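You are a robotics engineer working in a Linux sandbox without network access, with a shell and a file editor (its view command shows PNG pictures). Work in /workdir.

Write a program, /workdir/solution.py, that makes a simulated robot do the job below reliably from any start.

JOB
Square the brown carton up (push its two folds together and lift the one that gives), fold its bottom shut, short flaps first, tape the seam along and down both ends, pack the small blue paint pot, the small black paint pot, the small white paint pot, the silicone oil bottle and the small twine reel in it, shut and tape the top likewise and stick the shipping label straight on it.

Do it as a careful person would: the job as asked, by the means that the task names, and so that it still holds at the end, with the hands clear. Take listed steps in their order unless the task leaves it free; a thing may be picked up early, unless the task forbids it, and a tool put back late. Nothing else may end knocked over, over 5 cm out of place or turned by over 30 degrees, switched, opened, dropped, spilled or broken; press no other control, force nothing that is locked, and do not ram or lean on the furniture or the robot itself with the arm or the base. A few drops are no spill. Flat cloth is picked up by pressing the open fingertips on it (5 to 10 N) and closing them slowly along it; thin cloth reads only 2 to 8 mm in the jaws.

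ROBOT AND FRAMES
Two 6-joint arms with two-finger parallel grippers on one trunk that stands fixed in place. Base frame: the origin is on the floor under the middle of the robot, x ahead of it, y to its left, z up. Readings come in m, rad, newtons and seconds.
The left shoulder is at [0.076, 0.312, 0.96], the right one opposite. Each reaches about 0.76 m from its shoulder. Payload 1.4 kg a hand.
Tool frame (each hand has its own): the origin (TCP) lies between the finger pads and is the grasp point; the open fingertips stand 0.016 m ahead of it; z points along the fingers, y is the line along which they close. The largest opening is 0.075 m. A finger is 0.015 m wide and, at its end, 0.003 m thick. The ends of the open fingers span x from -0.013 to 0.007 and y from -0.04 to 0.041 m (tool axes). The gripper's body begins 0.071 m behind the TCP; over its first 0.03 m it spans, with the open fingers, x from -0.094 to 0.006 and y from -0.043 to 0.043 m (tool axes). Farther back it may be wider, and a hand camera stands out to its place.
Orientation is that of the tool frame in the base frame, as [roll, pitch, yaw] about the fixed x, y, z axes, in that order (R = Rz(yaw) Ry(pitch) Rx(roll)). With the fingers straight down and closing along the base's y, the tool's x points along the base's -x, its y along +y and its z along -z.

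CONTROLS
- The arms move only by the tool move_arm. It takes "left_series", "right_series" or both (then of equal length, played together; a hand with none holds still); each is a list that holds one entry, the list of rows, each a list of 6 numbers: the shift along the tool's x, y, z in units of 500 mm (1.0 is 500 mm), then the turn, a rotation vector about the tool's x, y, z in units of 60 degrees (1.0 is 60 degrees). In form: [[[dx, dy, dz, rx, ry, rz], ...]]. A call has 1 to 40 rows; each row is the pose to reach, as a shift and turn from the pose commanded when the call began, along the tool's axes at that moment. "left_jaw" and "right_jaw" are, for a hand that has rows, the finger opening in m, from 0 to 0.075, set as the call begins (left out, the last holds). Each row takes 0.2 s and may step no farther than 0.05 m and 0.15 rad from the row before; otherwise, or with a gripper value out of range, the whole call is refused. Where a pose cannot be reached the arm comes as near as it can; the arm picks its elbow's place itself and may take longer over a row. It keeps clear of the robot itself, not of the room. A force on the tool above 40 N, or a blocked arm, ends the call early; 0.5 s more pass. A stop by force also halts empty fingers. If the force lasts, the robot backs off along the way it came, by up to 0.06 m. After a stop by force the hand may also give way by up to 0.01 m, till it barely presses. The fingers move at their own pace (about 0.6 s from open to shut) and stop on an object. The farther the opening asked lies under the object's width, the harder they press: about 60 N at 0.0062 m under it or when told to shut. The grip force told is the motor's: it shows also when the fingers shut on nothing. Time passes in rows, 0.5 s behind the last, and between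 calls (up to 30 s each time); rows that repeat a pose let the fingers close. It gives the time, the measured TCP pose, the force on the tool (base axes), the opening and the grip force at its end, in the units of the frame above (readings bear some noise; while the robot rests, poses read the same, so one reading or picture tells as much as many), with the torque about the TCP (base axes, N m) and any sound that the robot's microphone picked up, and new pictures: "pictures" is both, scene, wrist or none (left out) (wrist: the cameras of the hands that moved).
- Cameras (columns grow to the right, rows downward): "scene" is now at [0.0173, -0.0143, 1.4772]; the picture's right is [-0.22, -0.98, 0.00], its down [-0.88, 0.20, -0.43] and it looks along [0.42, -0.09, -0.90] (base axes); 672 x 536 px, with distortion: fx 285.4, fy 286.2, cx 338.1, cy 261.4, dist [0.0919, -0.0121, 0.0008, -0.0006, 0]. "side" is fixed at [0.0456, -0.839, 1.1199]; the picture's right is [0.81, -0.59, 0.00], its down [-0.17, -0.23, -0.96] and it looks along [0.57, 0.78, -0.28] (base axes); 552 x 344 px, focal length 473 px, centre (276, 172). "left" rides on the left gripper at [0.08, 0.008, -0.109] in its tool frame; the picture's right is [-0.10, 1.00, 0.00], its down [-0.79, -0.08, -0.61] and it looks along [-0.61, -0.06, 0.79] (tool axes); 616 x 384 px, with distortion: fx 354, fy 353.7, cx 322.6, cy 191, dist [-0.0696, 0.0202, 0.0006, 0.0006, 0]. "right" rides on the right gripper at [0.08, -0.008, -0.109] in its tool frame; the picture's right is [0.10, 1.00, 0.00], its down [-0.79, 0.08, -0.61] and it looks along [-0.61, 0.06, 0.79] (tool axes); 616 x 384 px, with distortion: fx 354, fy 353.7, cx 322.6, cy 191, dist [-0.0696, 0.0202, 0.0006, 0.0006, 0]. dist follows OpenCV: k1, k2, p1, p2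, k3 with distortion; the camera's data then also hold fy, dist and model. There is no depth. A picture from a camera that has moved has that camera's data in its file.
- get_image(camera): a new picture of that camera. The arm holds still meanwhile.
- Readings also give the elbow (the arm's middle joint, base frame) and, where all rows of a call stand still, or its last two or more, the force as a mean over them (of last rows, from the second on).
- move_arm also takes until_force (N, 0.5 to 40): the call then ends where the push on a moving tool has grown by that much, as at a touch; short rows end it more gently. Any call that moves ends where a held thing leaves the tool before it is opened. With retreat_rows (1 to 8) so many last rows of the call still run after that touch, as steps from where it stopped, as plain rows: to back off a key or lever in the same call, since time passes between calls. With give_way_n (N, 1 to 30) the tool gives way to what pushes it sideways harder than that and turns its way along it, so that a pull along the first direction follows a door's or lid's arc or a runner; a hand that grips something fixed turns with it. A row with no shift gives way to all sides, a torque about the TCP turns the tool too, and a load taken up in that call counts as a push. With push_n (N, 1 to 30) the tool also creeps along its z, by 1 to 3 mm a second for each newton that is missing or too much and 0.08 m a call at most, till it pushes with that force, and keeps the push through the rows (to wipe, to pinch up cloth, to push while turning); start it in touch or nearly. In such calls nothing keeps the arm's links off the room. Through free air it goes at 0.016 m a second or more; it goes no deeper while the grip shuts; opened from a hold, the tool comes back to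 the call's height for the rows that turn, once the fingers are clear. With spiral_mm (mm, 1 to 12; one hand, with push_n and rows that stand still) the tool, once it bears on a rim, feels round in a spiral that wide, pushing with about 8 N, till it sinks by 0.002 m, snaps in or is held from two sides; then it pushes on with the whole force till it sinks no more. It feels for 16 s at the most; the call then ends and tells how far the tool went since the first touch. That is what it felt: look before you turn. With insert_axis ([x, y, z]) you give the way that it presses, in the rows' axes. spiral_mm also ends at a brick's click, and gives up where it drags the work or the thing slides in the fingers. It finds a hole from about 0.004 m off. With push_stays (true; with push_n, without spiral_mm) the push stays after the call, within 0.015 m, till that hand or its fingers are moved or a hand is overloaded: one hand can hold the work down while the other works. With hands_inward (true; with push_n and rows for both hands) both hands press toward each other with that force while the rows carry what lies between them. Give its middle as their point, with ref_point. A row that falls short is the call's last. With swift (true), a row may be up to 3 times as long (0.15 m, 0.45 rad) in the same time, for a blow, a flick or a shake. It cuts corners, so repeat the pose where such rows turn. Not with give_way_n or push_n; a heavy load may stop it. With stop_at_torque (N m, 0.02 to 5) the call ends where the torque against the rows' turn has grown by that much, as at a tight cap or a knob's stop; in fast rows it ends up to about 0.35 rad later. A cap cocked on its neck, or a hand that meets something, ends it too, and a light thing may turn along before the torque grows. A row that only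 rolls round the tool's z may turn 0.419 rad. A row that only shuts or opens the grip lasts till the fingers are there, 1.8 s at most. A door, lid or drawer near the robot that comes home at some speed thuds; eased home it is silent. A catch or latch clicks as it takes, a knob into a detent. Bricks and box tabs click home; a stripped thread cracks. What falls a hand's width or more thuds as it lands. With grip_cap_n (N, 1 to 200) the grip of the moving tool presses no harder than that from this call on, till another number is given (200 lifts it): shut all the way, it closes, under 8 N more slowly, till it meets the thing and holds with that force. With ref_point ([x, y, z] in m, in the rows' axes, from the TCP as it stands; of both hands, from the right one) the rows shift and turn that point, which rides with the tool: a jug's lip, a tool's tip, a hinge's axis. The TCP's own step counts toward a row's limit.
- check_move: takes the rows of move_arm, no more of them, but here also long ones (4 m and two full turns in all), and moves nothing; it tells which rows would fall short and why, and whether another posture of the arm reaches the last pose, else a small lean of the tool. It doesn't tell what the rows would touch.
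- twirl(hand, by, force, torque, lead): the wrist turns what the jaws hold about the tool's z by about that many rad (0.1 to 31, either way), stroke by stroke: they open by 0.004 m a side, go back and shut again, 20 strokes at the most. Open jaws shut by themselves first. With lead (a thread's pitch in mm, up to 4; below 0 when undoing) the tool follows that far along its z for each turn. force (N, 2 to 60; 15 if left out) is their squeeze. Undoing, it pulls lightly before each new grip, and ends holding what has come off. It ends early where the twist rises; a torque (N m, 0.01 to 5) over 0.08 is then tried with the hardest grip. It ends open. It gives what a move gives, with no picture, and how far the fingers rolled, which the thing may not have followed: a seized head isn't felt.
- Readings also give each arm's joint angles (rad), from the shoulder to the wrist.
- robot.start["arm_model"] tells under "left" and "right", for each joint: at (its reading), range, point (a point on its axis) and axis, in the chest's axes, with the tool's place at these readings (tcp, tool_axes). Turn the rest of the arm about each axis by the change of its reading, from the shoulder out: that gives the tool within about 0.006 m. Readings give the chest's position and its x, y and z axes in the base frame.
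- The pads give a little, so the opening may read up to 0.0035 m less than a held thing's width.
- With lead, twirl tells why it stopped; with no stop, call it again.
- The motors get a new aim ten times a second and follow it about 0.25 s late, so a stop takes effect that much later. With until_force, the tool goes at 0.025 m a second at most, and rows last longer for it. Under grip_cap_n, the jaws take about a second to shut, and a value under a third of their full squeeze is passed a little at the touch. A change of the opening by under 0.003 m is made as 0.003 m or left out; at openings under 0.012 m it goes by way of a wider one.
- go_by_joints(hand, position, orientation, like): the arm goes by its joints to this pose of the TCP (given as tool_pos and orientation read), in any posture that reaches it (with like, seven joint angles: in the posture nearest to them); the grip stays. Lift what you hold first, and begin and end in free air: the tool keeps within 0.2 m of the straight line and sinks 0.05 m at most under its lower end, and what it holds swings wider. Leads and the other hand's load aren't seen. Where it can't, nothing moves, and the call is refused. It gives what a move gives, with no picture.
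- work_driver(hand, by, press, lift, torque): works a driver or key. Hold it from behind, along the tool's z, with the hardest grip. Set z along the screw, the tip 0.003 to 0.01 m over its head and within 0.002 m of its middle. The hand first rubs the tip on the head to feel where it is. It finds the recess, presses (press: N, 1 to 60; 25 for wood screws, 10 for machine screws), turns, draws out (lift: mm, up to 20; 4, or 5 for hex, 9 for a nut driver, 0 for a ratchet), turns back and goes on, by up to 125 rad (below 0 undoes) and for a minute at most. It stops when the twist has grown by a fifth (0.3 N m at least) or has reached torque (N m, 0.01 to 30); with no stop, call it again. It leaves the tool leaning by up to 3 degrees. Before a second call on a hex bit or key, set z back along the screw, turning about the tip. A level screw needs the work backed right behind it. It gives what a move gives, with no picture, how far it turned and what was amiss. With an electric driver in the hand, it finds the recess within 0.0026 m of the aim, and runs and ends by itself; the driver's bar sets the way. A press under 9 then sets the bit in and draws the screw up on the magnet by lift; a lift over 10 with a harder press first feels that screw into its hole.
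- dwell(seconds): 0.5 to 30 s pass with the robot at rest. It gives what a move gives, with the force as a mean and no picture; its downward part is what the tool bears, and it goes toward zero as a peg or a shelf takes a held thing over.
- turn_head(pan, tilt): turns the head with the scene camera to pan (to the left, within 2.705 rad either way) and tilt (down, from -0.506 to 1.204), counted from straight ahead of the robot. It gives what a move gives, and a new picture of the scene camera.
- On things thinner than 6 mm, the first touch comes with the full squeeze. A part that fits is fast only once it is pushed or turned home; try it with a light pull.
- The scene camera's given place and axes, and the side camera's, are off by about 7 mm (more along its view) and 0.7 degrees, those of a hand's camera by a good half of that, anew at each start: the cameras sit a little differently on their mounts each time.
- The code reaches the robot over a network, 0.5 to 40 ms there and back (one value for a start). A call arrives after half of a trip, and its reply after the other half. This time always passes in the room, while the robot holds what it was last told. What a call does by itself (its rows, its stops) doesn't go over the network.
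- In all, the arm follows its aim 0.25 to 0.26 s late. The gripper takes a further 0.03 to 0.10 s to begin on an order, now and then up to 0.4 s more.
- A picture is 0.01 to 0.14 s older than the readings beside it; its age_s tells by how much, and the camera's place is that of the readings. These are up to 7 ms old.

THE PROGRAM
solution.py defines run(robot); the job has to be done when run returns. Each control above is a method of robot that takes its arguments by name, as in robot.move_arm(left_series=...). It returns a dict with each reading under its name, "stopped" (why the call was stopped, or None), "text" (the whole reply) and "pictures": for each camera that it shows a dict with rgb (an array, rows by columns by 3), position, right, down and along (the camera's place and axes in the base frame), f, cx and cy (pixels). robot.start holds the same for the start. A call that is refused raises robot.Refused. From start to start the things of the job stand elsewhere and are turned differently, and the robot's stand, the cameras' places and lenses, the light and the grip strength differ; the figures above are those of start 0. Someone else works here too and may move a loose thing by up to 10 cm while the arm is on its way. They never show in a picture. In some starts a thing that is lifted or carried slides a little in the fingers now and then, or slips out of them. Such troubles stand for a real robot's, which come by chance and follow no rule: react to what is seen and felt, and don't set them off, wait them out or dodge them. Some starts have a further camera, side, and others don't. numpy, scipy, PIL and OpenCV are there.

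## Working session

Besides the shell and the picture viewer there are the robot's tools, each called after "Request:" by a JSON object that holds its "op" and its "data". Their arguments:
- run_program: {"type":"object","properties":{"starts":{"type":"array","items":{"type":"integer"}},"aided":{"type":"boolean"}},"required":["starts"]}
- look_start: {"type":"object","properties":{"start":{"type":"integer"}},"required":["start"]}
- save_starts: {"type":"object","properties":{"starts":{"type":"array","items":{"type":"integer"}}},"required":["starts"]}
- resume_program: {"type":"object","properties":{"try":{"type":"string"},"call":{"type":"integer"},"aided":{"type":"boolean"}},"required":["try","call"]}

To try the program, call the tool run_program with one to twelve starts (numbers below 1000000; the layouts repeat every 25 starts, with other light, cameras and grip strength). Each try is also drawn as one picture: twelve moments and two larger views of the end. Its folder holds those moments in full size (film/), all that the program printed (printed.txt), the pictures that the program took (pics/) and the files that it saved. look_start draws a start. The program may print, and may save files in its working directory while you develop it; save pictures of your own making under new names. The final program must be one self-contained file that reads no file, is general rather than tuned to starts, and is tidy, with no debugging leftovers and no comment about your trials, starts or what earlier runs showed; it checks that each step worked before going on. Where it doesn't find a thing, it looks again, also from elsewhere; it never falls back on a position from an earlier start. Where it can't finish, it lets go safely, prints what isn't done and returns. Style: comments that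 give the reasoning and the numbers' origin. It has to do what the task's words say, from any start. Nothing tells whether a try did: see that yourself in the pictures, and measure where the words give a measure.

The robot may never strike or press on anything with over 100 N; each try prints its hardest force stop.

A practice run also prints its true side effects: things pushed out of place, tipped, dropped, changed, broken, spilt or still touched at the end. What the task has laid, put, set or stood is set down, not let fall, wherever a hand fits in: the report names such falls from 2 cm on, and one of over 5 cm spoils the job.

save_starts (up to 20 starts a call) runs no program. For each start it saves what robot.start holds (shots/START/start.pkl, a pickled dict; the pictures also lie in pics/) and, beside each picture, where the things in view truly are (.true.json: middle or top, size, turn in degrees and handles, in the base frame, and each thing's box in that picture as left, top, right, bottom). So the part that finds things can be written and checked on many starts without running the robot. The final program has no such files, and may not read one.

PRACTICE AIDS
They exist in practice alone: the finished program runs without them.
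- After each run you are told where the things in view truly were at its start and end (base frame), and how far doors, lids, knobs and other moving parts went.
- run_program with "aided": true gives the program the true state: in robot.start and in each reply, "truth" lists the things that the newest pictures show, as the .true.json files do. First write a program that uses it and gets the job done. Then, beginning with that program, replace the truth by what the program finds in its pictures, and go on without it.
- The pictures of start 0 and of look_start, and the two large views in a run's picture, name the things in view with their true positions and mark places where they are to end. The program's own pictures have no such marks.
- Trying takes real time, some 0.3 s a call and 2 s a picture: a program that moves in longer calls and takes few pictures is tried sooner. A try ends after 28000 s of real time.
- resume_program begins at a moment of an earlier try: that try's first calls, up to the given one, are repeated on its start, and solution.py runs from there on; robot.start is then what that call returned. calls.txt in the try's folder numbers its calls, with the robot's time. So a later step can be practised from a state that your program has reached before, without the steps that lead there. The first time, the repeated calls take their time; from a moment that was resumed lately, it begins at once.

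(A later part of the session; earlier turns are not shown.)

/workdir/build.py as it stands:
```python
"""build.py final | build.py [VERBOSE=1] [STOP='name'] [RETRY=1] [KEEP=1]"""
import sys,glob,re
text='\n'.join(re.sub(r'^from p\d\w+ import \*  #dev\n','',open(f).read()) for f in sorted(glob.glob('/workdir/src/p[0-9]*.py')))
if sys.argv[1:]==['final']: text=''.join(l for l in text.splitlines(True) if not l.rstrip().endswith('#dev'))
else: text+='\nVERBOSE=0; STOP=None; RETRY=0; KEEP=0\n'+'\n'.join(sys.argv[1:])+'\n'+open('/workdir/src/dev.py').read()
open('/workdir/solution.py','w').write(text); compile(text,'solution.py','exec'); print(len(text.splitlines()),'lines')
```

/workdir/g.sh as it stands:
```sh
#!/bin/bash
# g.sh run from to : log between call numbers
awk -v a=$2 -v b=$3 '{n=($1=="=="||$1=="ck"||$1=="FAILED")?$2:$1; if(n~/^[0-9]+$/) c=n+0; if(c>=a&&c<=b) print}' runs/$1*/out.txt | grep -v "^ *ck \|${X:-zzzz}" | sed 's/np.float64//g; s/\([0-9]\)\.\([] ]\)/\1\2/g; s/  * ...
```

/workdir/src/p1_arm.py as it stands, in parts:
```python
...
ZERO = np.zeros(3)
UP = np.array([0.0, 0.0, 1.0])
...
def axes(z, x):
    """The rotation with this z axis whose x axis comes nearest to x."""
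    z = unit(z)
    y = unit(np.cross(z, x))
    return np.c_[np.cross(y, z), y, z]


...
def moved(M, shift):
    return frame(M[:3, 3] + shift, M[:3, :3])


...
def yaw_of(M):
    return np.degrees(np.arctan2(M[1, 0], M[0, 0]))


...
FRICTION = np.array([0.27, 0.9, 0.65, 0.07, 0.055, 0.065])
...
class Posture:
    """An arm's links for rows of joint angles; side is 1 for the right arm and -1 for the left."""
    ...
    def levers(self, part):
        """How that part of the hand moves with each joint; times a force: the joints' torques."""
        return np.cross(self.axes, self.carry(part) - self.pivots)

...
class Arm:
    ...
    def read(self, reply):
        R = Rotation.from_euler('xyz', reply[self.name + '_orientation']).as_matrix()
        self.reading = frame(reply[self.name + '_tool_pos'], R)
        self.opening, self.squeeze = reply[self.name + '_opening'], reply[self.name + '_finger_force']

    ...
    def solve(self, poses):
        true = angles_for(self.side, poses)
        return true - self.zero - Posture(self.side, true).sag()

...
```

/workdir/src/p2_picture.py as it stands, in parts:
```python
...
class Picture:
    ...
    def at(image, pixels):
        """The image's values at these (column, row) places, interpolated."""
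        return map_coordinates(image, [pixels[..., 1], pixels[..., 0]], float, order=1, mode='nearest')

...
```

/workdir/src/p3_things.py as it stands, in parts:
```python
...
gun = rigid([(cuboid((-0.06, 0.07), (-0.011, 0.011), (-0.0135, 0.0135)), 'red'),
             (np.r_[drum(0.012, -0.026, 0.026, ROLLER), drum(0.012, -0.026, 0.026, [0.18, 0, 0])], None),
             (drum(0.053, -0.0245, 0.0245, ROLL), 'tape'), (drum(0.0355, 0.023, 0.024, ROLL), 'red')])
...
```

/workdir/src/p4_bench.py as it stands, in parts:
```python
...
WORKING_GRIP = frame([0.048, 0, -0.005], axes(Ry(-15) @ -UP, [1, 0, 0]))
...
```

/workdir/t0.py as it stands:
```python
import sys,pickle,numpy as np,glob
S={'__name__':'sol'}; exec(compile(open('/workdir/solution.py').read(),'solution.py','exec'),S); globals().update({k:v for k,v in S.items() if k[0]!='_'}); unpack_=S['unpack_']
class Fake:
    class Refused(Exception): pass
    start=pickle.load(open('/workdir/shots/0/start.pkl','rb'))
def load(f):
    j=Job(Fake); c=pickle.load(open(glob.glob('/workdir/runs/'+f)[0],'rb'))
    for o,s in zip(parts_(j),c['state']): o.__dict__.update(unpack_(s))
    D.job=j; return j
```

```bash
cd /workdir && python build.py VERBOSE=1 >/dev/null && cat > /tmp/a.py <<'EOF'
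exec(open('t0.py').read())
for f in ('105_start32/ck0358.pkl','105_start27/ck0336.pkl','105_start26/ck0550.pkl','105_start30/ck0467.pkl'):
    j=load(f); R=j.right; print(f,j.edge,j.gun[:2,3],round(yaw_of(j.gun)))
    for z in (0.07,0.02,0):
        q=R.solve(moved(j.gun@WORKING_GRIP,UP*z))[0]; at=Posture(1,q)
        J=np.c_[at.levers(ZERO)[0],at.axes[0]]
        print('  ',z,q.round(2),'worst friction force',np.linalg.norm(np.linalg.solve(J,(np.array(list(itertools.product((-1,1),repeat=6)))*FRICTION).T)[:3],axis=0).max().round())
EOF
python /tmp/a.py; W=170 X="lost" ./g.sh 105_start32 694 769 | grep -v " C \[" 
```

```text
105_start32/ck0358.pkl 0.29000000000000015 [ 0.26 -0.77] 0
   0.07 [-1.23  1.01  1.    1.08  1.35  1.94] worst friction force 12.0
   0.02 [-1.23  1.08  1.07  0.94  1.35  1.94] worst friction force 11.0
   0 [-1.23  1.11  1.09  0.89  1.35  1.94] worst friction force 11.0
105_start27/ck0336.pkl 0.3200000000000002 [ 0.3   -0.767] 10
   0.07 [-1.17  1.14  0.71  1.18  1.24  1.84] worst friction force 19.0
   0.02 [-1.17  1.19  0.82  1.03  1.24  1.84] worst friction force 15.0
   0 [-1.17  1.22  0.84  0.98  1.24  1.84] worst friction force 15.0
105_start26/ck0550.pkl 0.3290000000000002 [ 0.28 -0.75] 10
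   0.07 [-1.19  0.98  1.02  1.04  1.25  1.79] worst friction force 12.0
   0.02 [-1.19  1.05  1.1   0.9   1.25  1.79] worst friction force 11.0
   0 [-1.19  1.09  1.11  0.85  1.25  1.79] worst friction force 11.0
105_start30/ck0467.pkl 0.27800000000000014 [ 0.22 -0.75] 0
   0.07 [-1.31  0.87  1.26  0.92  1.29  1.88] worst friction force 9.0
   0.02 [-1.31  0.95  1.32  0.77  1.29  1.88] worst friction force 9.0
   0 [-1.31  0.98  1.33  0.72  1.29  1.88] worst friction force 9.0
 way 3 (0, -90, (-0.03)) [0.128 0.024]
 703 bent 1.6 r [-29 -74 142] o25 F[0 -3 5]
 707 left r [-26 -64 232] o69 F[2 1 -1]
 717 half r [36 -70 145] o0 F[-2 1 5]
 725 down r [29 -44 96] o0 F[-1 -2 10]
 736 half l [-44 34 155] o0 F[-6 7 7] r [35 -44 97] o0 F[2 -1 2]
 744 down l [-31 37 108] o0 F[-3 0 8] r [41 -40 98] o0 F[0 -1 3]
 way 2 (50, 90, -0.08) [0.252 0.153]
 758 bent 2.0 r [45 -64 151] o10 F[2 -0 5]
 762 far r [34 -69 120] o4 F[1 2 13]
 767 left r [11 -63 218] o30 F[-0 1 -1]
== 769 t1233 (1231s) tape the first half of the top seam
```

```bash
cd /workdir && W=170 ./g.sh 105_start32 708 769 | grep "e \[" | sed 's/ [01]\.[0-9][0-9] 0\.[0-9][0-9] [0-9]\.[0-9] e/ e/'; cat src/p2_picture.py | sed -n 1,130p
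```

```text
 708 C [0.451 -0.225] 5 [92 3 95 -13 22] e [3 2] fb=90 lb=90 bt=-11 lt=16 rt=95 lw=88
 710 C [0.451 -0.225] 4 [92 3 95 -13 22] e [3 1] bb=90 lb=90 bt=-11 lt=16 rt=95 lw=88
 718 C [0.451 -0.225] 4 [92 3 95 -13 30] e [3 2] bb=90 lb=90 bt=-11 lt=47 rt=95 lw=88
 726 C [0.448 -0.218] 5 [92 2 95 -13 90] e [3 1] bb=90 lb=90 bt=-11 lt=104 rt=95 lw=88
 737 C [0.45 -0.218] 4 [92 30 95 -13 90] e [2 2] bb=90 lb=90 bt=-10 ft=39 lt=102 rt=95 lw=88
 753 C [0.451 -0.22] 3 [92 49 95 -13 90] e [3 1] bb=90 lb=90 bt=-10 ft=48 lt=89 rt=95 lw=88
from p1_arm import *  #dev

# ---------------------------------------------------------------------------------------------
# Pictures
#
# A thing is modelled as a list of parts, each the corners of a convex solid and a colour; later
# parts cover earlier ones, and a part whose colour is None may look anyhow.
# It is found by sliding its drawing over the picture, and measured by
# fitting the drawing's outlines to the colour edges.
# ---------------------------------------------------------------------------------------------

# Colours are told by (log red/green, log green/blue, log brightness), less the bench's values in
# the same camera. That takes out the camera's colour cast and the light; shade only changes the last.
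CARD_TINT = np.array([0.09, 0.115])


def ramp(value, none, full):
    return ((value - none) / (full - none)).clip(0, 1).astype(np.float32)


def card_share(rg, gb, light):
    brown = (rg * CARD_TINT[0] + gb * CARD_TINT[1]) / (CARD_TINT @ CARD_TINT)
    aside = (rg * CARD_TINT[1] - gb * CARD_TINT[0]) / (CARD_TINT @ CARD_TINT)
    return ramp(brown, 0.19, 0.81) * ramp(np.abs(aside) / (0.25 + 0.2 * np.abs(brown)), 2, 1)


def band(value, low, high, soft):
    return ramp(value, low - soft, low) * ramp(value, high + soft, high)


# Typical tones: red (0.9, 0), tape (0.3, 0.55), yellow (0.1, 1.1), blue (-0.4, -0.9), white and
# black (-0.1, -0.2), the mat (-0.22, -0.3). Each ramp lies halfway to the colours next to it.
COLOURS = {
    'card': card_share,
    'bench': lambda rg, gb, light: band(rg, -0.025, 0.05, 0.03) * band(gb, -0.04, 0.07, 0.04),
    'buff': lambda rg, gb, light: band(rg, -0.03, 0.15, 0.15) * band(gb, 0.03, 0.2, 0.2),
    'red': lambda rg, gb, light: ramp(rg, 0.3, 0.65) * ramp(gb, 0.45, 0.2),
    'tape': lambda rg, gb, light: band(rg, 0.18, 0.45, 0.12) * ramp(gb, 0.17, 0.4),
    'yellow': lambda rg, gb, light: ramp(rg, 0.45, 0.3) * ramp(gb, 0.2, 0.7),
    'blue': lambda rg, gb, light: ramp(gb, -0.4, -0.68),
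    'mat': lambda rg, gb, light: band(rg, -0.36, -0.17, 0.07) * band(gb, -0.45, -0.2, 0.12) * ramp(light, -0.1, -0.4),
    'white': lambda rg, gb, light: (band(rg, -0.14, -0.03, 0.07) * ramp(gb, -0.05, -0.13)
                                    * ramp(light, -0.55, 0.0)),
    'black': lambda rg, gb, light: (band(rg, -0.17, 0.0, 0.08) * band(gb, -0.35, -0.08, 0.15)
                                    * ramp(light, -0.6, -1.1)),
}


class Picture:
    """A picture without distortion, with its camera's pose and what is hidden in it."""

    def __init__(self, shot):
        self.focal = np.array([shot['f'], shot.get('fy', shot['f'])])
        self.centre = np.array([shot['cx'], shot['cy']])
        self.told = self.pose = frame(shot['position'], axes(shot['along'], shot['right']))
        rgb = np.asarray(shot['rgb'], np.uint8)
        self.shape = rows, columns = rgb.shape[:2]
        lens = np.r_[np.c_[np.diag(self.focal), self.centre], [UP]]
        u, v = cv2.initUndistortRectifyMap(lens, np.array(shot.get('dist', [0] * 5), float), None, lens,
                                           (columns, rows), cv2.CV_32FC1)
        rgb = cv2.remap(rgb, u, v, cv2.INTER_CUBIC, borderMode=cv2.BORDER_REPLICATE)
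        self.rgb = rgb  #dev
        self.hidden = (u < 2) | (v < 2) | (u > columns - 3) | (v > rows - 3)
        self.hidden[[0, -1]] = self.hidden[:, [0, -1]] = True
        logs = np.log(cv2.GaussianBlur(rgb.astype(np.float32), (0, 0), 0.6) + 4)
        self.tones = np.dstack([logs[..., :2] - logs[..., 1:], logs.mean(2)])
        self.bench, self.layers = ZERO, {}

    def layer(self, colour):
        """For each pixel how much of it has this colour, from 0 to 1."""
        if colour not in self.layers:
            self.layers[colour] = COLOURS[colour](*np.moveaxis(self.tones - self.bench, 2, 0))
        return self.layers[colour]

    def project(self, points, pose=None):
        seen = app(inv(self.pose if pose is None else pose), points)
        return self.centre + self.focal * seen[..., :2] / seen[..., 2:].clip(0.01)

    def scale(self, parts):
        """Pixels to the metre at the parts."""
        middle = np.concatenate([points for points, _ in parts]).mean(0)
        return self.focal[0] / np.linalg.norm(middle - self.pose[:3, 3])

    @staticmethod
    def at(image, pixels):
        """The image's values at these (column, row) places, interpolated."""
        return map_coordinates(image, [pixels[..., 1], pixels[..., 0]], float, order=1, mode='nearest')

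    def draw(self, solids):
        """For each pixel the number of the last solid that covers it, counted from 1."""
        canvas = np.zeros(self.shape, np.uint8)
        for number, points in enumerate(solids, 1):
            hull = cv2.convexHull((self.project(points).clip(-4000, 4000) * 16).astype(np.int32))
            cv2.fillConvexPoly(canvas, hull, number, shift=4)
        return canvas

    def masks(self, parts):
        """For each colour the pixels in which the parts show it, and the pixels that tell nothing."""
        canvas = self.draw([points for points, _ in parts])
        colours = ['background'] + [colour for _, colour in parts]
        masks = {colour: np.array([c == colour for c in colours])[canvas] for colour in colours[1:]}
        return masks, masks.pop(None, np.zeros(self.shape, bool))

    def hide(self, solids):
        self.hidden |= self.draw(solids) > 0

    def tones_at(self, points):
        """The tones at those of the points that are in view and well lit."""
        pixels = self.project(points)
        pixels = pixels[self.at(self.hidden, pixels) == 0].round().astype(int)
        tones = self.tones[pixels[:, 1], pixels[:, 0]]
        return tones[tones[:, 2] > 4.3]

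    def best_shift(self, parts, shifts):
        """Of these shifts of the parts, the one that covers most of their colours, and its score.

        A rim round the parts counts against them where their colours go on beyond the outline.
        """
        masks, unknown = self.masks(parts)
        masks = {colour: mask.astype(np.uint8) for colour, mask in masks.items() if mask.any()}
        if not masks:
            return shifts[0], 0.0
        rims = {colour: (cv2.dilate(mask, np.ones((11, 11))) - mask) * ~unknown for colour, mask in masks.items()}
        x, y, width, height = cv2.boundingRect(sum(masks.values()) + sum(rims.values()))
        middle = np.concatenate([points for points, _ in parts]).mean(0)
        places = self.project(middle + shifts) - self.project(middle) + [x + width // 2, y + height // 2]
        scores = np.zeros(len(shifts))
        for colour, mask in masks.items():
            kernel = (mask / mask.sum() - 0.7 * rims[colour] / (rims[colour].sum() + 1))[y:y + height, x:x + width]
            seen = np.where(self.hidden, np.float32(0.25), self.layer(colour))
```

```bash
cd /workdir; wc -l src/*.py; cat src/p1_arm.py
```

```text
   109 src/dev.py
   536 src/p1_arm.py
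   235 src/p2_picture.py
   271 src/p3_things.py
   387 src/p4_bench.py
   919 src/p5_job.py
  2457 total
"""Square up a flat carton, shut and tape its bottom, pack it, shut and tape its top and label it.

The file has four parts: geometry, the arms, the cameras, and the job.
Lengths are in m and forces in N; joint angles are in rad, all other angles in degrees.
"""
import itertools
import re

import cv2
import numpy as np
from scipy.ndimage import map_coordinates
from scipy.optimize import least_squares
from scipy.sparse.csgraph import dijkstra
from scipy.spatial.distance import cdist
from scipy.spatial.transform import Rotation


class Trouble(Exception):
    """A step did not come off."""


# ---------------------------------------------------------------------------------------------
# Geometry
# ---------------------------------------------------------------------------------------------

ZERO = np.zeros(3)
UP = np.array([0.0, 0.0, 1.0])
CORNERS = np.array(list(itertools.product((-1.0, 1.0), repeat=3)))
TABLE = 0.74  # height of the bench


def unit(v):
    return np.asarray(v, float) / np.linalg.norm(v)


def turn(axis, degrees):
    c, s = np.cos(np.radians(degrees)), np.sin(np.radians(degrees))
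    i, j = (axis + 1) % 3, (axis + 2) % 3
    R = np.eye(3)
    R[i, i], R[i, j], R[j, i], R[j, j] = c, -s, s, c
    return R


def Rx(degrees):
    return turn(0, degrees)


def Ry(degrees):
    return turn(1, degrees)


def Rz(degrees):
    return turn(2, degrees)


def axes(z, x):
    """The rotation with this z axis whose x axis comes nearest to x."""
    z = unit(z)
    y = unit(np.cross(z, x))
    return np.c_[np.cross(y, z), y, z]


def frame(origin=ZERO, R=None):
    M = np.eye(4)
    M[:3, 3] = origin
    if R is not None:
        M[:3, :3] = R
    return M


def on_table(x, y, yaw=0.0):
    return frame([x, y, TABLE], Rz(yaw))


def inv(M):
    return frame(-M[:3, :3].T @ M[:3, 3], M[:3, :3].T)


def app(M, points):
    """Points given in the frame M, in the frame that M is given in."""
    return np.asarray(points, float) @ M[:3, :3].T + M[:3, 3]


def moved(M, shift):
    return frame(M[:3, 3] + shift, M[:3, :3])


def twist(x):
    """The frame of a shift and a rotation vector."""
    return frame(x[:3], Rotation.from_rotvec(x[3:]).as_matrix())


def turn_between(A, B):
    return Rotation.from_matrix(A[:3, :3].T @ B[:3, :3]).as_rotvec()


def apart(A, B):
    return np.linalg.norm(A[:3, 3] - B[:3, 3])


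def blend(A, B, u):
    R = A[:3, :3] @ Rotation.from_rotvec(turn_between(A, B) * u).as_matrix()
    return frame(A[:3, 3] * (1 - u) + B[:3, 3] * u, R)


def yaw_of(M):
    return np.degrees(np.arctan2(M[1, 0], M[0, 0]))


def wrapped(degrees, period=360):
    return (degrees + period / 2) % period - period / 2


class Box:
    """A cuboid round the origin of a frame."""

    def __init__(self, M, size):
        self.frame, self.half = M, np.asarray(size, float) / 2

    def corners(self):
        return app(self.frame, CORNERS * self.half)

    def distance(self, points):
        beyond = np.abs(app(inv(self.frame), points)) - self.half
        return np.linalg.norm(beyond.clip(0), axis=-1) + beyond.max(-1).clip(None, 0)


def block(foot, x, y, height):
    """A box that stands on the origin of a frame."""
    return Box(foot @ frame(UP * height / 2), [x, y, height])


def distance(points, boxes):
    return np.min([np.ones(points.shape[:-1])] + [box.distance(points) for box in boxes], axis=0)


# ---------------------------------------------------------------------------------------------
# The arms
# ---------------------------------------------------------------------------------------------

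# Links and ranges as robot.start["arm_model"] gives them, without the joint that stays locked.
SHOULDER = np.array([0.06, 0.3, 0.96])
SHOULDER_OUT, UPPER_ARM, FOREARM, FOREARM_BEND, WRIST = 0.02, 0.264, 0.25224, 0.2402, 0.074
TOOL = np.array([0.044, 0.0, 0.166])
# The elbow's range begins 0.2 rad past the stretched arm, where the arm would lose its reach.
LOW = np.array([-2.583, -1.536, FOREARM_BEND + 0.2, -1.536, 0.035, -2.059])
HIGH = np.array([3.019, 2.059, 3.054, 1.536, 3.107, 2.059])

# Each joint is a servo spring (N m/rad) with dry friction (N m). Its gear bends too (rad/N m),
# which the motor's reading does not show.
SERVO = np.array([80.0, 80.0, 80.0, 10.0, 10.0, 10.0])
FRICTION = np.array([0.27, 0.9, 0.65, 0.07, 0.055, 0.065])
GEAR = np.array([0.001, 0.001, 0.001, 0.015, 0.015, 0.015])
GIVE = 1 / SERVO + GEAR
HAND_WEIGHT, HAND_MIDDLE = 10.0, np.array([-0.038, 0.0, -0.115])

# Places on the hand, in tool axes: the middle of the fingertips, and their camera-side corner.
TIP = np.array([-0.003, 0.0, 0.016])
HEEL = np.array([0.006, 0.0, 0.016])
# A finger is a wedge: z along it, how far its back reaches along -x, and its thickness.
FINGER = np.array([(0.016, -0.012, 0.003), (0.008, -0.017, 0.005), (0.0, -0.022, 0.007),
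                   (-0.01, -0.03, 0.01), (-0.02, -0.038, 0.012), (-0.03, -0.048, 0.015),
                   (-0.04, -0.058, 0.018), (-0.05, -0.075, 0.023), (-0.058, -0.097, 0.028),
                   (-0.071, -0.097, 0.028)])
HAND_BODY = np.array(
    [(x, y, z) for x in (-0.088, -0.057, -0.025, 0.006) for y in (-0.043, 0, 0.043)
     for z in (-0.073, -0.087)]
    + [(-0.044 + 0.03 * np.cos(a), 0.03 * np.sin(a), z) for a in np.arange(8) * np.pi / 4
       for z in (-0.105, -0.125, -0.145)]
    + [(-0.095, y, -0.108) for y in (-0.015, 0.015)])
HAND_CAMERA = np.array(
    [(x, 0, -0.112) for x in (0.01, 0.035, 0.06)]
    + [(0.086 + x, y, -0.117 + z) for x, z in ((0.017, 0), (-0.017, 0), (0, 0.017), (0, -0.017))
       for y in (-0.02, 0.02)])
# Balls (x, y, z, radius) that hold the hand, and the radii of those along the links.
HAND_BALLS = np.array([(-0.005, 0, -0.01, 0.03), (-0.04, 0, -0.07, 0.06), (-0.044, 0, -0.12, 0.045),
                       (0.03, 0, -0.112, 0.025), (0.086, 0, -0.117, 0.03)])
LINK_RADII = np.array([0.036, 0.036, 0.045, 0.035, 0.05, 0.05, 0.05, 0.05, 0.055, 0.055])
TRUNK = [Box(frame([0, 0, 0.5]), [0.316, 0.75, 0.73]), Box(frame([0, 0, 0.945]), [0.18, 0.82, 0.15]),
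         Box(frame([0, 0, 1.25]), [0.14, 0.16, 0.6])]
BENCH = Box(frame([0.72, 0, TABLE - 0.1]), [1.0, 2.0, 0.2])
# About how far the hand moves for one rad of each joint.
LEVERS = np.array([0.45, 0.4, 0.35, 0.25, 0.2, 0.12])


def aim(heading, tilt, roll=0.0):
    """Fingers that lean by tilt from straight down toward a heading; roll 0: camera underneath."""
    return Rz(heading) @ Ry(-tilt) @ np.diag([-1.0, 1.0, -1.0]) @ Rz(roll)


def touching(point, R, part=TIP):
    """The tool pose that puts this part of the hand on the point."""
    return frame(point - R @ part, R)


def finger_points(opening, side):
    return np.array([(x, side * (opening / 2 + y), z) for z, back, thick in FINGER
                     for x in np.linspace(back, HEEL[0], 2 + int(-back / 0.025))
                     for y in (0, thick)])


def hand_points(opening):
    return np.r_[finger_points(opening, 1), finger_points(opening, -1), HAND_BODY, HAND_CAMERA]


class Load:
    """What a hand carries: balls that hold it, its weight and its middle, in tool axes."""

    def __init__(self, balls=(), weight=0.0, middle=ZERO):
        self.balls, self.weight, self.middle = np.reshape(balls, (-1, 4)), weight, middle


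class Posture:
    """An arm's links for rows of joint angles; side is 1 for the right arm and -1 for the left."""

    def __init__(self, side, angles):
        q = np.atleast_2d(angles)
        out = np.c_[np.cos(q[:, 0]), side * np.sin(q[:, 0]), np.zeros(len(q))]
        across = np.c_[-out[:, 1], out[:, 0], out[:, 2]]

        def link(drop):
            return np.sin(drop)[:, None] * out + np.cos(drop)[:, None] * UP

        base = np.tile(SHOULDER * [1, -side, 1], (len(q), 1))
        shoulder = base + SHOULDER_OUT * out
        elbow = shoulder + UPPER_ARM * link(q[:, 1])
        wrist = elbow + FOREARM * link(q[:, 1] + q[:, 2] - FOREARM_BEND)
        drop = q[:, 1:4].sum(1)
        ahead, under = link(drop), link(drop + np.pi / 2)
        palm = wrist + WRIST * ahead
        hand = Rotation.from_euler('XZ', side * np.c_[q[:, 4] - np.pi / 2, q[:, 5]]).as_matrix()
        self.tools = np.tile(np.eye(4), (len(q), 1, 1))
        self.tools[:, :3, :3] = R = np.stack([under, across, ahead], 2) @ hand
        self.tools[:, :3, 3] = palm + R @ TOOL
        self.pivots = np.stack([base, shoulder, elbow, wrist, palm, palm], 1)
        self.axes = np.stack([side * UP + 0 * out, across, across, across, side * under,
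                              side * R[:, :, 2]], 1)
        self.links = np.stack(
            [palm, palm - 0.05 * under, wrist, wrist - 0.04 * under + 0.03 * ahead]
            + [elbow + (wrist - elbow) * u for u in (0, 0.25, 0.5, 0.75)]
            + [shoulder + (elbow - shoulder) * u for u in (0.33, 0.66)], 1)

    def carry(self, points):
        """Points in tool axes, in the base frame."""
        return np.atleast_2d(points) @ self.tools[:, :3, :3].transpose(0, 2, 1) + self.tools[:, None, :3, 3]

    def levers(self, part):
        """How that part of the hand moves with each joint; times a force: the joints' torques."""
        return np.cross(self.axes, self.carry(part) - self.pivots)

    def sag(self):
        return GEAR * -HAND_WEIGHT * self.levers(HAND_MIDDLE)[..., 2]


def angles_for(side, tools):
    """Joint angles for tool poses; the elbow comes out stretched where they lie too far."""
    tools = np.reshape(tools, (-1, 4, 4))
    R = tools[:, :3, :3]
    palm = tools[:, :3, 3] - R @ TOOL - SHOULDER * [1, -side, 1]
    swing = np.arctan2(palm[:, 1], palm[:, 0])
    out = np.c_[np.cos(swing), np.sin(swing), 0 * swing]
    across = np.cross(UP, out)
    drop = np.arctan2((R[:, :, 2] * out).sum(1), R[:, 2, 2]) % (2 * np.pi)
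    ahead = np.sin(drop)[:, None] * out + np.cos(drop)[:, None] * UP
    wrist = palm - SHOULDER_OUT * out - WRIST * ahead
    bend = ((wrist ** 2).sum(1) - UPPER_ARM ** 2 - FOREARM ** 2) / (2 * UPPER_ARM * FOREARM)
    bend = np.arccos(bend.clip(-1, 1))
    upper = (np.arctan2((wrist * out).sum(1), wrist[:, 2])
             - np.arctan2(FOREARM * np.sin(bend), UPPER_ARM + FOREARM * np.cos(bend)))
    hand = np.stack([np.cross(across, ahead), across, ahead], 1) @ R
    return np.c_[side * swing, upper, bend + FOREARM_BEND, drop - upper - bend - FOREARM_BEND,
                 np.pi / 2 + side * np.arctan2(-hand[:, 1, 2], hand[:, 2, 2]),
                 side * np.arctan2(-hand[:, 0, 1], hand[:, 0, 0])]


def spare(angles):
    """How far the joints stay from the ends of their ranges."""
    return np.minimum(angles - LOW, HIGH - angles).min(-1)


def find_route(start, goal, room, margin):
    """Way points in joint space along which room(angles) keeps the margin, or None.

    Near an end that has less room the margin is asked to grow only slowly. Detours come from a
    random roadmap whose edges are checked when a shortest path first uses them.
    """
    ends = np.array([start, goal])
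    at_ends = np.minimum(room(ends), margin) - 0.002
    dice = np.random.default_rng(0)

    def free(Q):
        return room(Q) >= np.minimum(margin, (at_ends + 0.15 * cdist(Q * LEVERS, ends * LEVERS)).min(1))

    def open_between(a, b):
        return free(np.linspace(a, b, 2 + int(np.linalg.norm((a - b) * LEVERS) / 0.012))).all()

    if open_between(start, goal):
        return [goal]
    for spread in (0.08, 0.14, 0.2):
        Q = start + dice.uniform(-0.2, 1.2, (300, 1)).clip(0, 1) * (goal - start)
        Q += dice.normal(size=Q.shape) * dice.uniform(0.2, 1, (300, 1)) * spread / LEVERS.clip(0.3)
        Q = Q.clip(LOW + 0.08, HIGH - 0.08)
        Q = np.r_[ends, Q[free(Q)][:120]]
        lengths, checked = cdist(Q * LEVERS, Q * LEVERS) ** 1.3, set()
        for _ in range(400):
            cost, onward = dijkstra(lengths, indices=1, return_predecessors=True)
            if np.isinf(cost[0]):
                break
            way = [0]
            while way[-1] != 1:
                way.append(onward[way[-1]])
            for i, j in zip(way, way[1:]):
                if (i, j) not in checked and not open_between(Q[i], Q[j]):
                    lengths[i, j] = lengths[j, i] = 0
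                    break
                checked.add((i, j))
            else:
                return list(Q[way[1:]])
    return None


class Arm:
    """One arm. Poses given to it and read from it are true ones, angles are the motors'."""

    def __init__(self, rig, name):
        self.rig, self.name, self.side = rig, name, 1 if name == 'right' else -1
        self.zero = np.zeros(6)  # true minus read joint angles, from the calibration
        self.load = Load()
        self.read(rig.robot.start)
        self.sent = self.reading

    def read(self, reply):
        R = Rotation.from_euler('xyz', reply[self.name + '_orientation']).as_matrix()
        self.reading = frame(reply[self.name + '_tool_pos'], R)
        self.opening, self.squeeze = reply[self.name + '_opening'], reply[self.name + '_finger_force']

    @property
    def other(self):
        return self.rig.left if self.side > 0 else self.rig.right

    @property
    def ordered(self):
        return angles_for(self.side, self.sent)[0]

    @property
    def angles(self):
        """The motors' angles, less what the servos' pull bends the gears."""
        read = angles_for(self.side, self.reading)[0]
        return read - GEAR * SERVO * (self.ordered - read)

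    @property
    def pose(self):
        return self.posture(self.angles).tools[0]

    def posture(self, angles):
        return Posture(self.side, angles + self.zero + Posture(self.side, angles + self.zero).sag())

    def solve(self, poses):
        true = angles_for(self.side, poses)
        return true - self.zero - Posture(self.side, true).sag()

    def heading(self, point):
        """The direction from the shoulder to a point."""
        return np.degrees(np.arctan2(point[1] + self.side * SHOULDER[1], point[0] - SHOULDER[0]))

    def give(self, angles, push=ZERO, part=TIP):
        """How far the joints give under the load and when the part pushes with that force."""
        at = Posture(self.side, angles)
        return GIVE * (at.levers(part)[0] @ push + at.levers(self.load.middle)[0, :, 2] * self.load.weight)

    def target(self, pose, push=ZERO, part=TIP, lag=0.0):
        """The angles to order for a pose. Out of range the part keeps its place and the hand leans."""
        q = self.solve(pose)[0]
        ahead = lag + self.give(q.clip(LOW, HIGH), push, part)
        low, high = LOW + 0.03 - ahead.clip(None, 0), HIGH - 0.03 - ahead.clip(0)
        if ((q < low) | (q > high)).any():
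            def miss(angles):
                tool = self.posture(angles).tools[0]
                return np.r_[app(tool, part) - app(pose, part), 0.02 * turn_between(pose, tool)]

            best = least_squares(miss, q.clip(low + 0.01, high - 0.01), bounds=(low, high), gtol=1e-9)
            if np.linalg.norm(best.fun) > 0.015:
                raise Trouble(f'the {self.name} hand cannot reach {pose[:3, 3].round(2)}')
            q = best.x
        return q + ahead

    def lag(self, cap, push=ZERO, part=TIP):
        """How far the joints trail the order, scaled down to what a force of cap newtons would do."""
        q = self.angles
        lag = self.ordered - q - self.give(q, push, part)
        force = np.linalg.lstsq(Posture(self.side, q).levers(TIP)[0] * GIVE[:, None], lag, rcond=None)[0]
        return lag * min(1.0, cap / (np.linalg.norm(force) + 1e-6))

    def balls(self, loaded=True):
        """Balls that hold the arm as it stands, and its load."""
        at = self.posture(self.angles)
        hand = np.r_[HAND_BALLS, self.load.balls] if loaded else HAND_BALLS
        return np.c_[np.r_[at.carry(hand[:, :3])[0], at.links[0]], np.r_[hand[:, 3], LINK_RADII]]

    def room(self, angles, boxes, opening=0.0, balls=None, behind=0.02):
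        """For each row of angles the least distance from the boxes, the balls and the trunk.

        Only the parts of the fingers count whose z lies under behind.
        """
        at, hand = Posture(self.side, angles + self.zero), hand_points(opening)
        hand = np.r_[np.c_[hand, np.zeros(len(hand))][hand[:, 2] < behind], self.load.balls]
        points = np.concatenate([at.carry(hand[:, :3]), at.links], 1)
        gaps = distance(points, boxes)
        if balls is not None:
            between = cdist(points.reshape(-1, 3), balls[:, :3]) - balls[:, 3]
            gaps = np.minimum(gaps, between.min(1).reshape(gaps.shape))
        # The last five balls lie on the upper arm and the elbow, which belong next to the trunk.
        gaps[:, :-5] = np.minimum(gaps[:, :-5], distance(points[:, :-5], TRUNK))
        return (gaps - np.r_[hand[:, 3], LINK_RADII]).min(1)

    def choose(self, options, poses_of, boxes=(), opening=0.0, behind=0.02, cost=lambda option: 0.0):
        """The option whose poses the arm takes best, and its merit less the option's cost.

        The merit is 0 with 0.12 rad to spare in the joints and 15 mm of room, and falls below that.
        """
        options = list(options)
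        q = self.solve([poses_of(option) for option in options])
        joints = spare(q).reshape(len(options), -1).min(1)
        room = self.room(q.clip(LOW, HIGH), boxes, opening, behind=behind).reshape(len(options), -1).min(1)
        merits = 1.5 * (joints - 0.12).clip(None, 0) + 12 * (room - 0.015).clip(None, 0)
        merits -= [cost(option) for option in options]
        self.chosen = joints[merits.argmax()], room[merits.argmax()]  #dev
        return options[merits.argmax()], merits.max()

    def go(self, *poses, push=ZERO, part=TIP, **options):
        """Move along straight lines through the poses."""
        last, way = self.pose, []
        for pose in poses:
            pieces = 1 + int(apart(last, pose) / 0.04)
            way += [self.target(blend(last, pose, (i + 1) / pieces), push, part) for i in range(pieces)]
            last = pose
        self.rig.play({self: way}, **options)

    def lead(self, poses, cap=8.0, push=ZERO, part=TIP, jaw=None, step=0.02):
        """Bring the hand to each pose in turn, ordering it ahead by what it trails (up to cap N)."""
        for pose in poses:
            self.rig.play({self: [self.target(pose, push, part, self.lag(cap, push, part))]}, step, jaw)

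    def travel(self, pose, boxes, jaw=None, margin=0.02):
        """Move to a pose through free air, round the boxes and the other arm."""
        if not self.load.weight and self.squeeze > 5 and self.opening > 0.001:
            self.grip(0.06)  # they have caught something by mistake
        for _ in range(4):
            if self.room(self.angles[None], boxes, self.opening)[0] < 0:
                self.go(moved(self.pose, UP * 0.03))
        opening, balls = max(self.opening, jaw or 0.0), self.other.balls()
        goal = self.target(pose)
        way = find_route(self.angles.clip(LOW, HIGH), goal - self.give(goal),
                         lambda Q: self.room(Q, [BENCH, *boxes], opening, balls), margin)
        if way is None:
            raise Trouble(f'the {self.name} arm finds no way to {pose[:3, 3].round(2)}')
        self.rig.play({self: [q + self.give(q) for q in way]}, 0.045, jaw)

    def grip(self, jaw, force=None):
        """Set the fingers and wait for them; a force caps this and all later grips."""
        cap = {} if force is None else {'grip_cap_n': force}
        self.rig.play({self: [self.ordered] * 4}, jaw=jaw, **cap)
        return self.opening


class Rig:
    """The robot: its two arms, and the calls that move them."""

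    def __init__(self, robot):
        self.robot = robot
        self.left, self.right = Arm(self, 'left'), Arm(self, 'right')
        self.arms = self.left, self.right
        self.heard = ''

    def call(self, control, **arguments):
        try:
            reply = getattr(self.robot, control)(**arguments)
        except self.robot.Refused as why:
            raise Trouble(f'{control} was refused: {why}') from why
        if 'left_tool_pos' in reply:
            for arm in self.arms:
                arm.read(reply)
        self.heard += str(reply.get('heard') or '')
        return reply

    def play(self, ways, step=0.03, jaw=None, **options):
        """Move arms through equally many way points (angles), in rows of at most step metres."""
        rows = {arm: [arm.ordered] for arm in ways}
        for points in zip(*ways.values()):
            goals = {arm: q.clip(LOW + 0.005, HIGH - 0.005) for arm, q in zip(ways, points)}
            count = 1
            for arm, goal in goals.items():
                tools = Posture(arm.side, np.linspace(rows[arm][-1], goal, 11)).tools
                for A, B in zip(tools, tools[1:]):
                    # A row may turn 0.15 rad; short rows turn less in proportion.
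                    turned = np.linalg.norm(turn_between(A, B)) / min(0.135, 6 * step)
                    count = max(count, int(np.ceil(10 * max(apart(A, B) / step, turned))))
            for arm, goal in goals.items():
                rows[arm] += list(np.linspace(rows[arm][-1], goal, count + 1)[1:])
        idle = {arm: [arm.ordered] for arm in self.arms if arm not in ways}
        for first in range(1, len(rows[arm]), 40):
            stopped = self.send({arm: Q[first:first + 40] for arm, Q in rows.items()}, jaw, options)
            if not stopped:
                continue
            # Fingers that only brush past a flap count as having held it and lost it.
            row = re.search(r'row (\d+).*left the tool', stopped)
            if not row or any(arm.load.weight for arm in ways):
                raise Trouble(f'a move was {stopped}')
            if idle:
                self.play(idle)
            self.play({arm: Q[first + int(row[1]) - 1:] or Q[-1:] for arm, Q in rows.items()}, step, jaw, **options)
            return

    def send(self, rows, jaw, options):
        """One call of move_arm. Returns why it was stopped, or None."""
        arguments, tools = dict(options), {arm: Posture(arm.side, Q).tools for arm, Q in rows.items()}
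        for arm in rows:
            arguments[arm.name + '_series'] = [[
                np.r_[app(inv(arm.sent), M[:3, 3]) / 0.5, turn_between(arm.sent, M) / (np.pi / 3)].tolist()
                for M in tools[arm]]]
            if jaw is not None:
                arguments[arm.name + '_jaw'] = float(jaw)
        reply = self.call('move_arm', **arguments)
        for arm in self.arms:
            # After a row that fell short, or a stop of either arm, rows count from where the hand is.
            if reply['stopped'] or any(key.startswith(arm.name + ' hand') for key in reply):
                arm.sent = arm.reading
            elif arm in rows:
                arm.sent = tools[arm][-1]
        if reply['stopped']: print('    STOP' if 'left the tool' not in reply['stopped'] else '    lost', D.n, [a.name for a in rows], reply['stopped'][:90] if 'left the tool' not in reply['stopped'] else '')  #dev
        return reply['stopped']

    def lead(self, pairs, cap=6.0, step=0.02):
        """Arm.lead for both hands at once, through pairs of poses (left, right)."""
        for pair in pairs:
            self.play({arm: [arm.target(pose, lag=arm.lag(cap))] for arm, pose in zip(self.arms, pair)}, step)
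```

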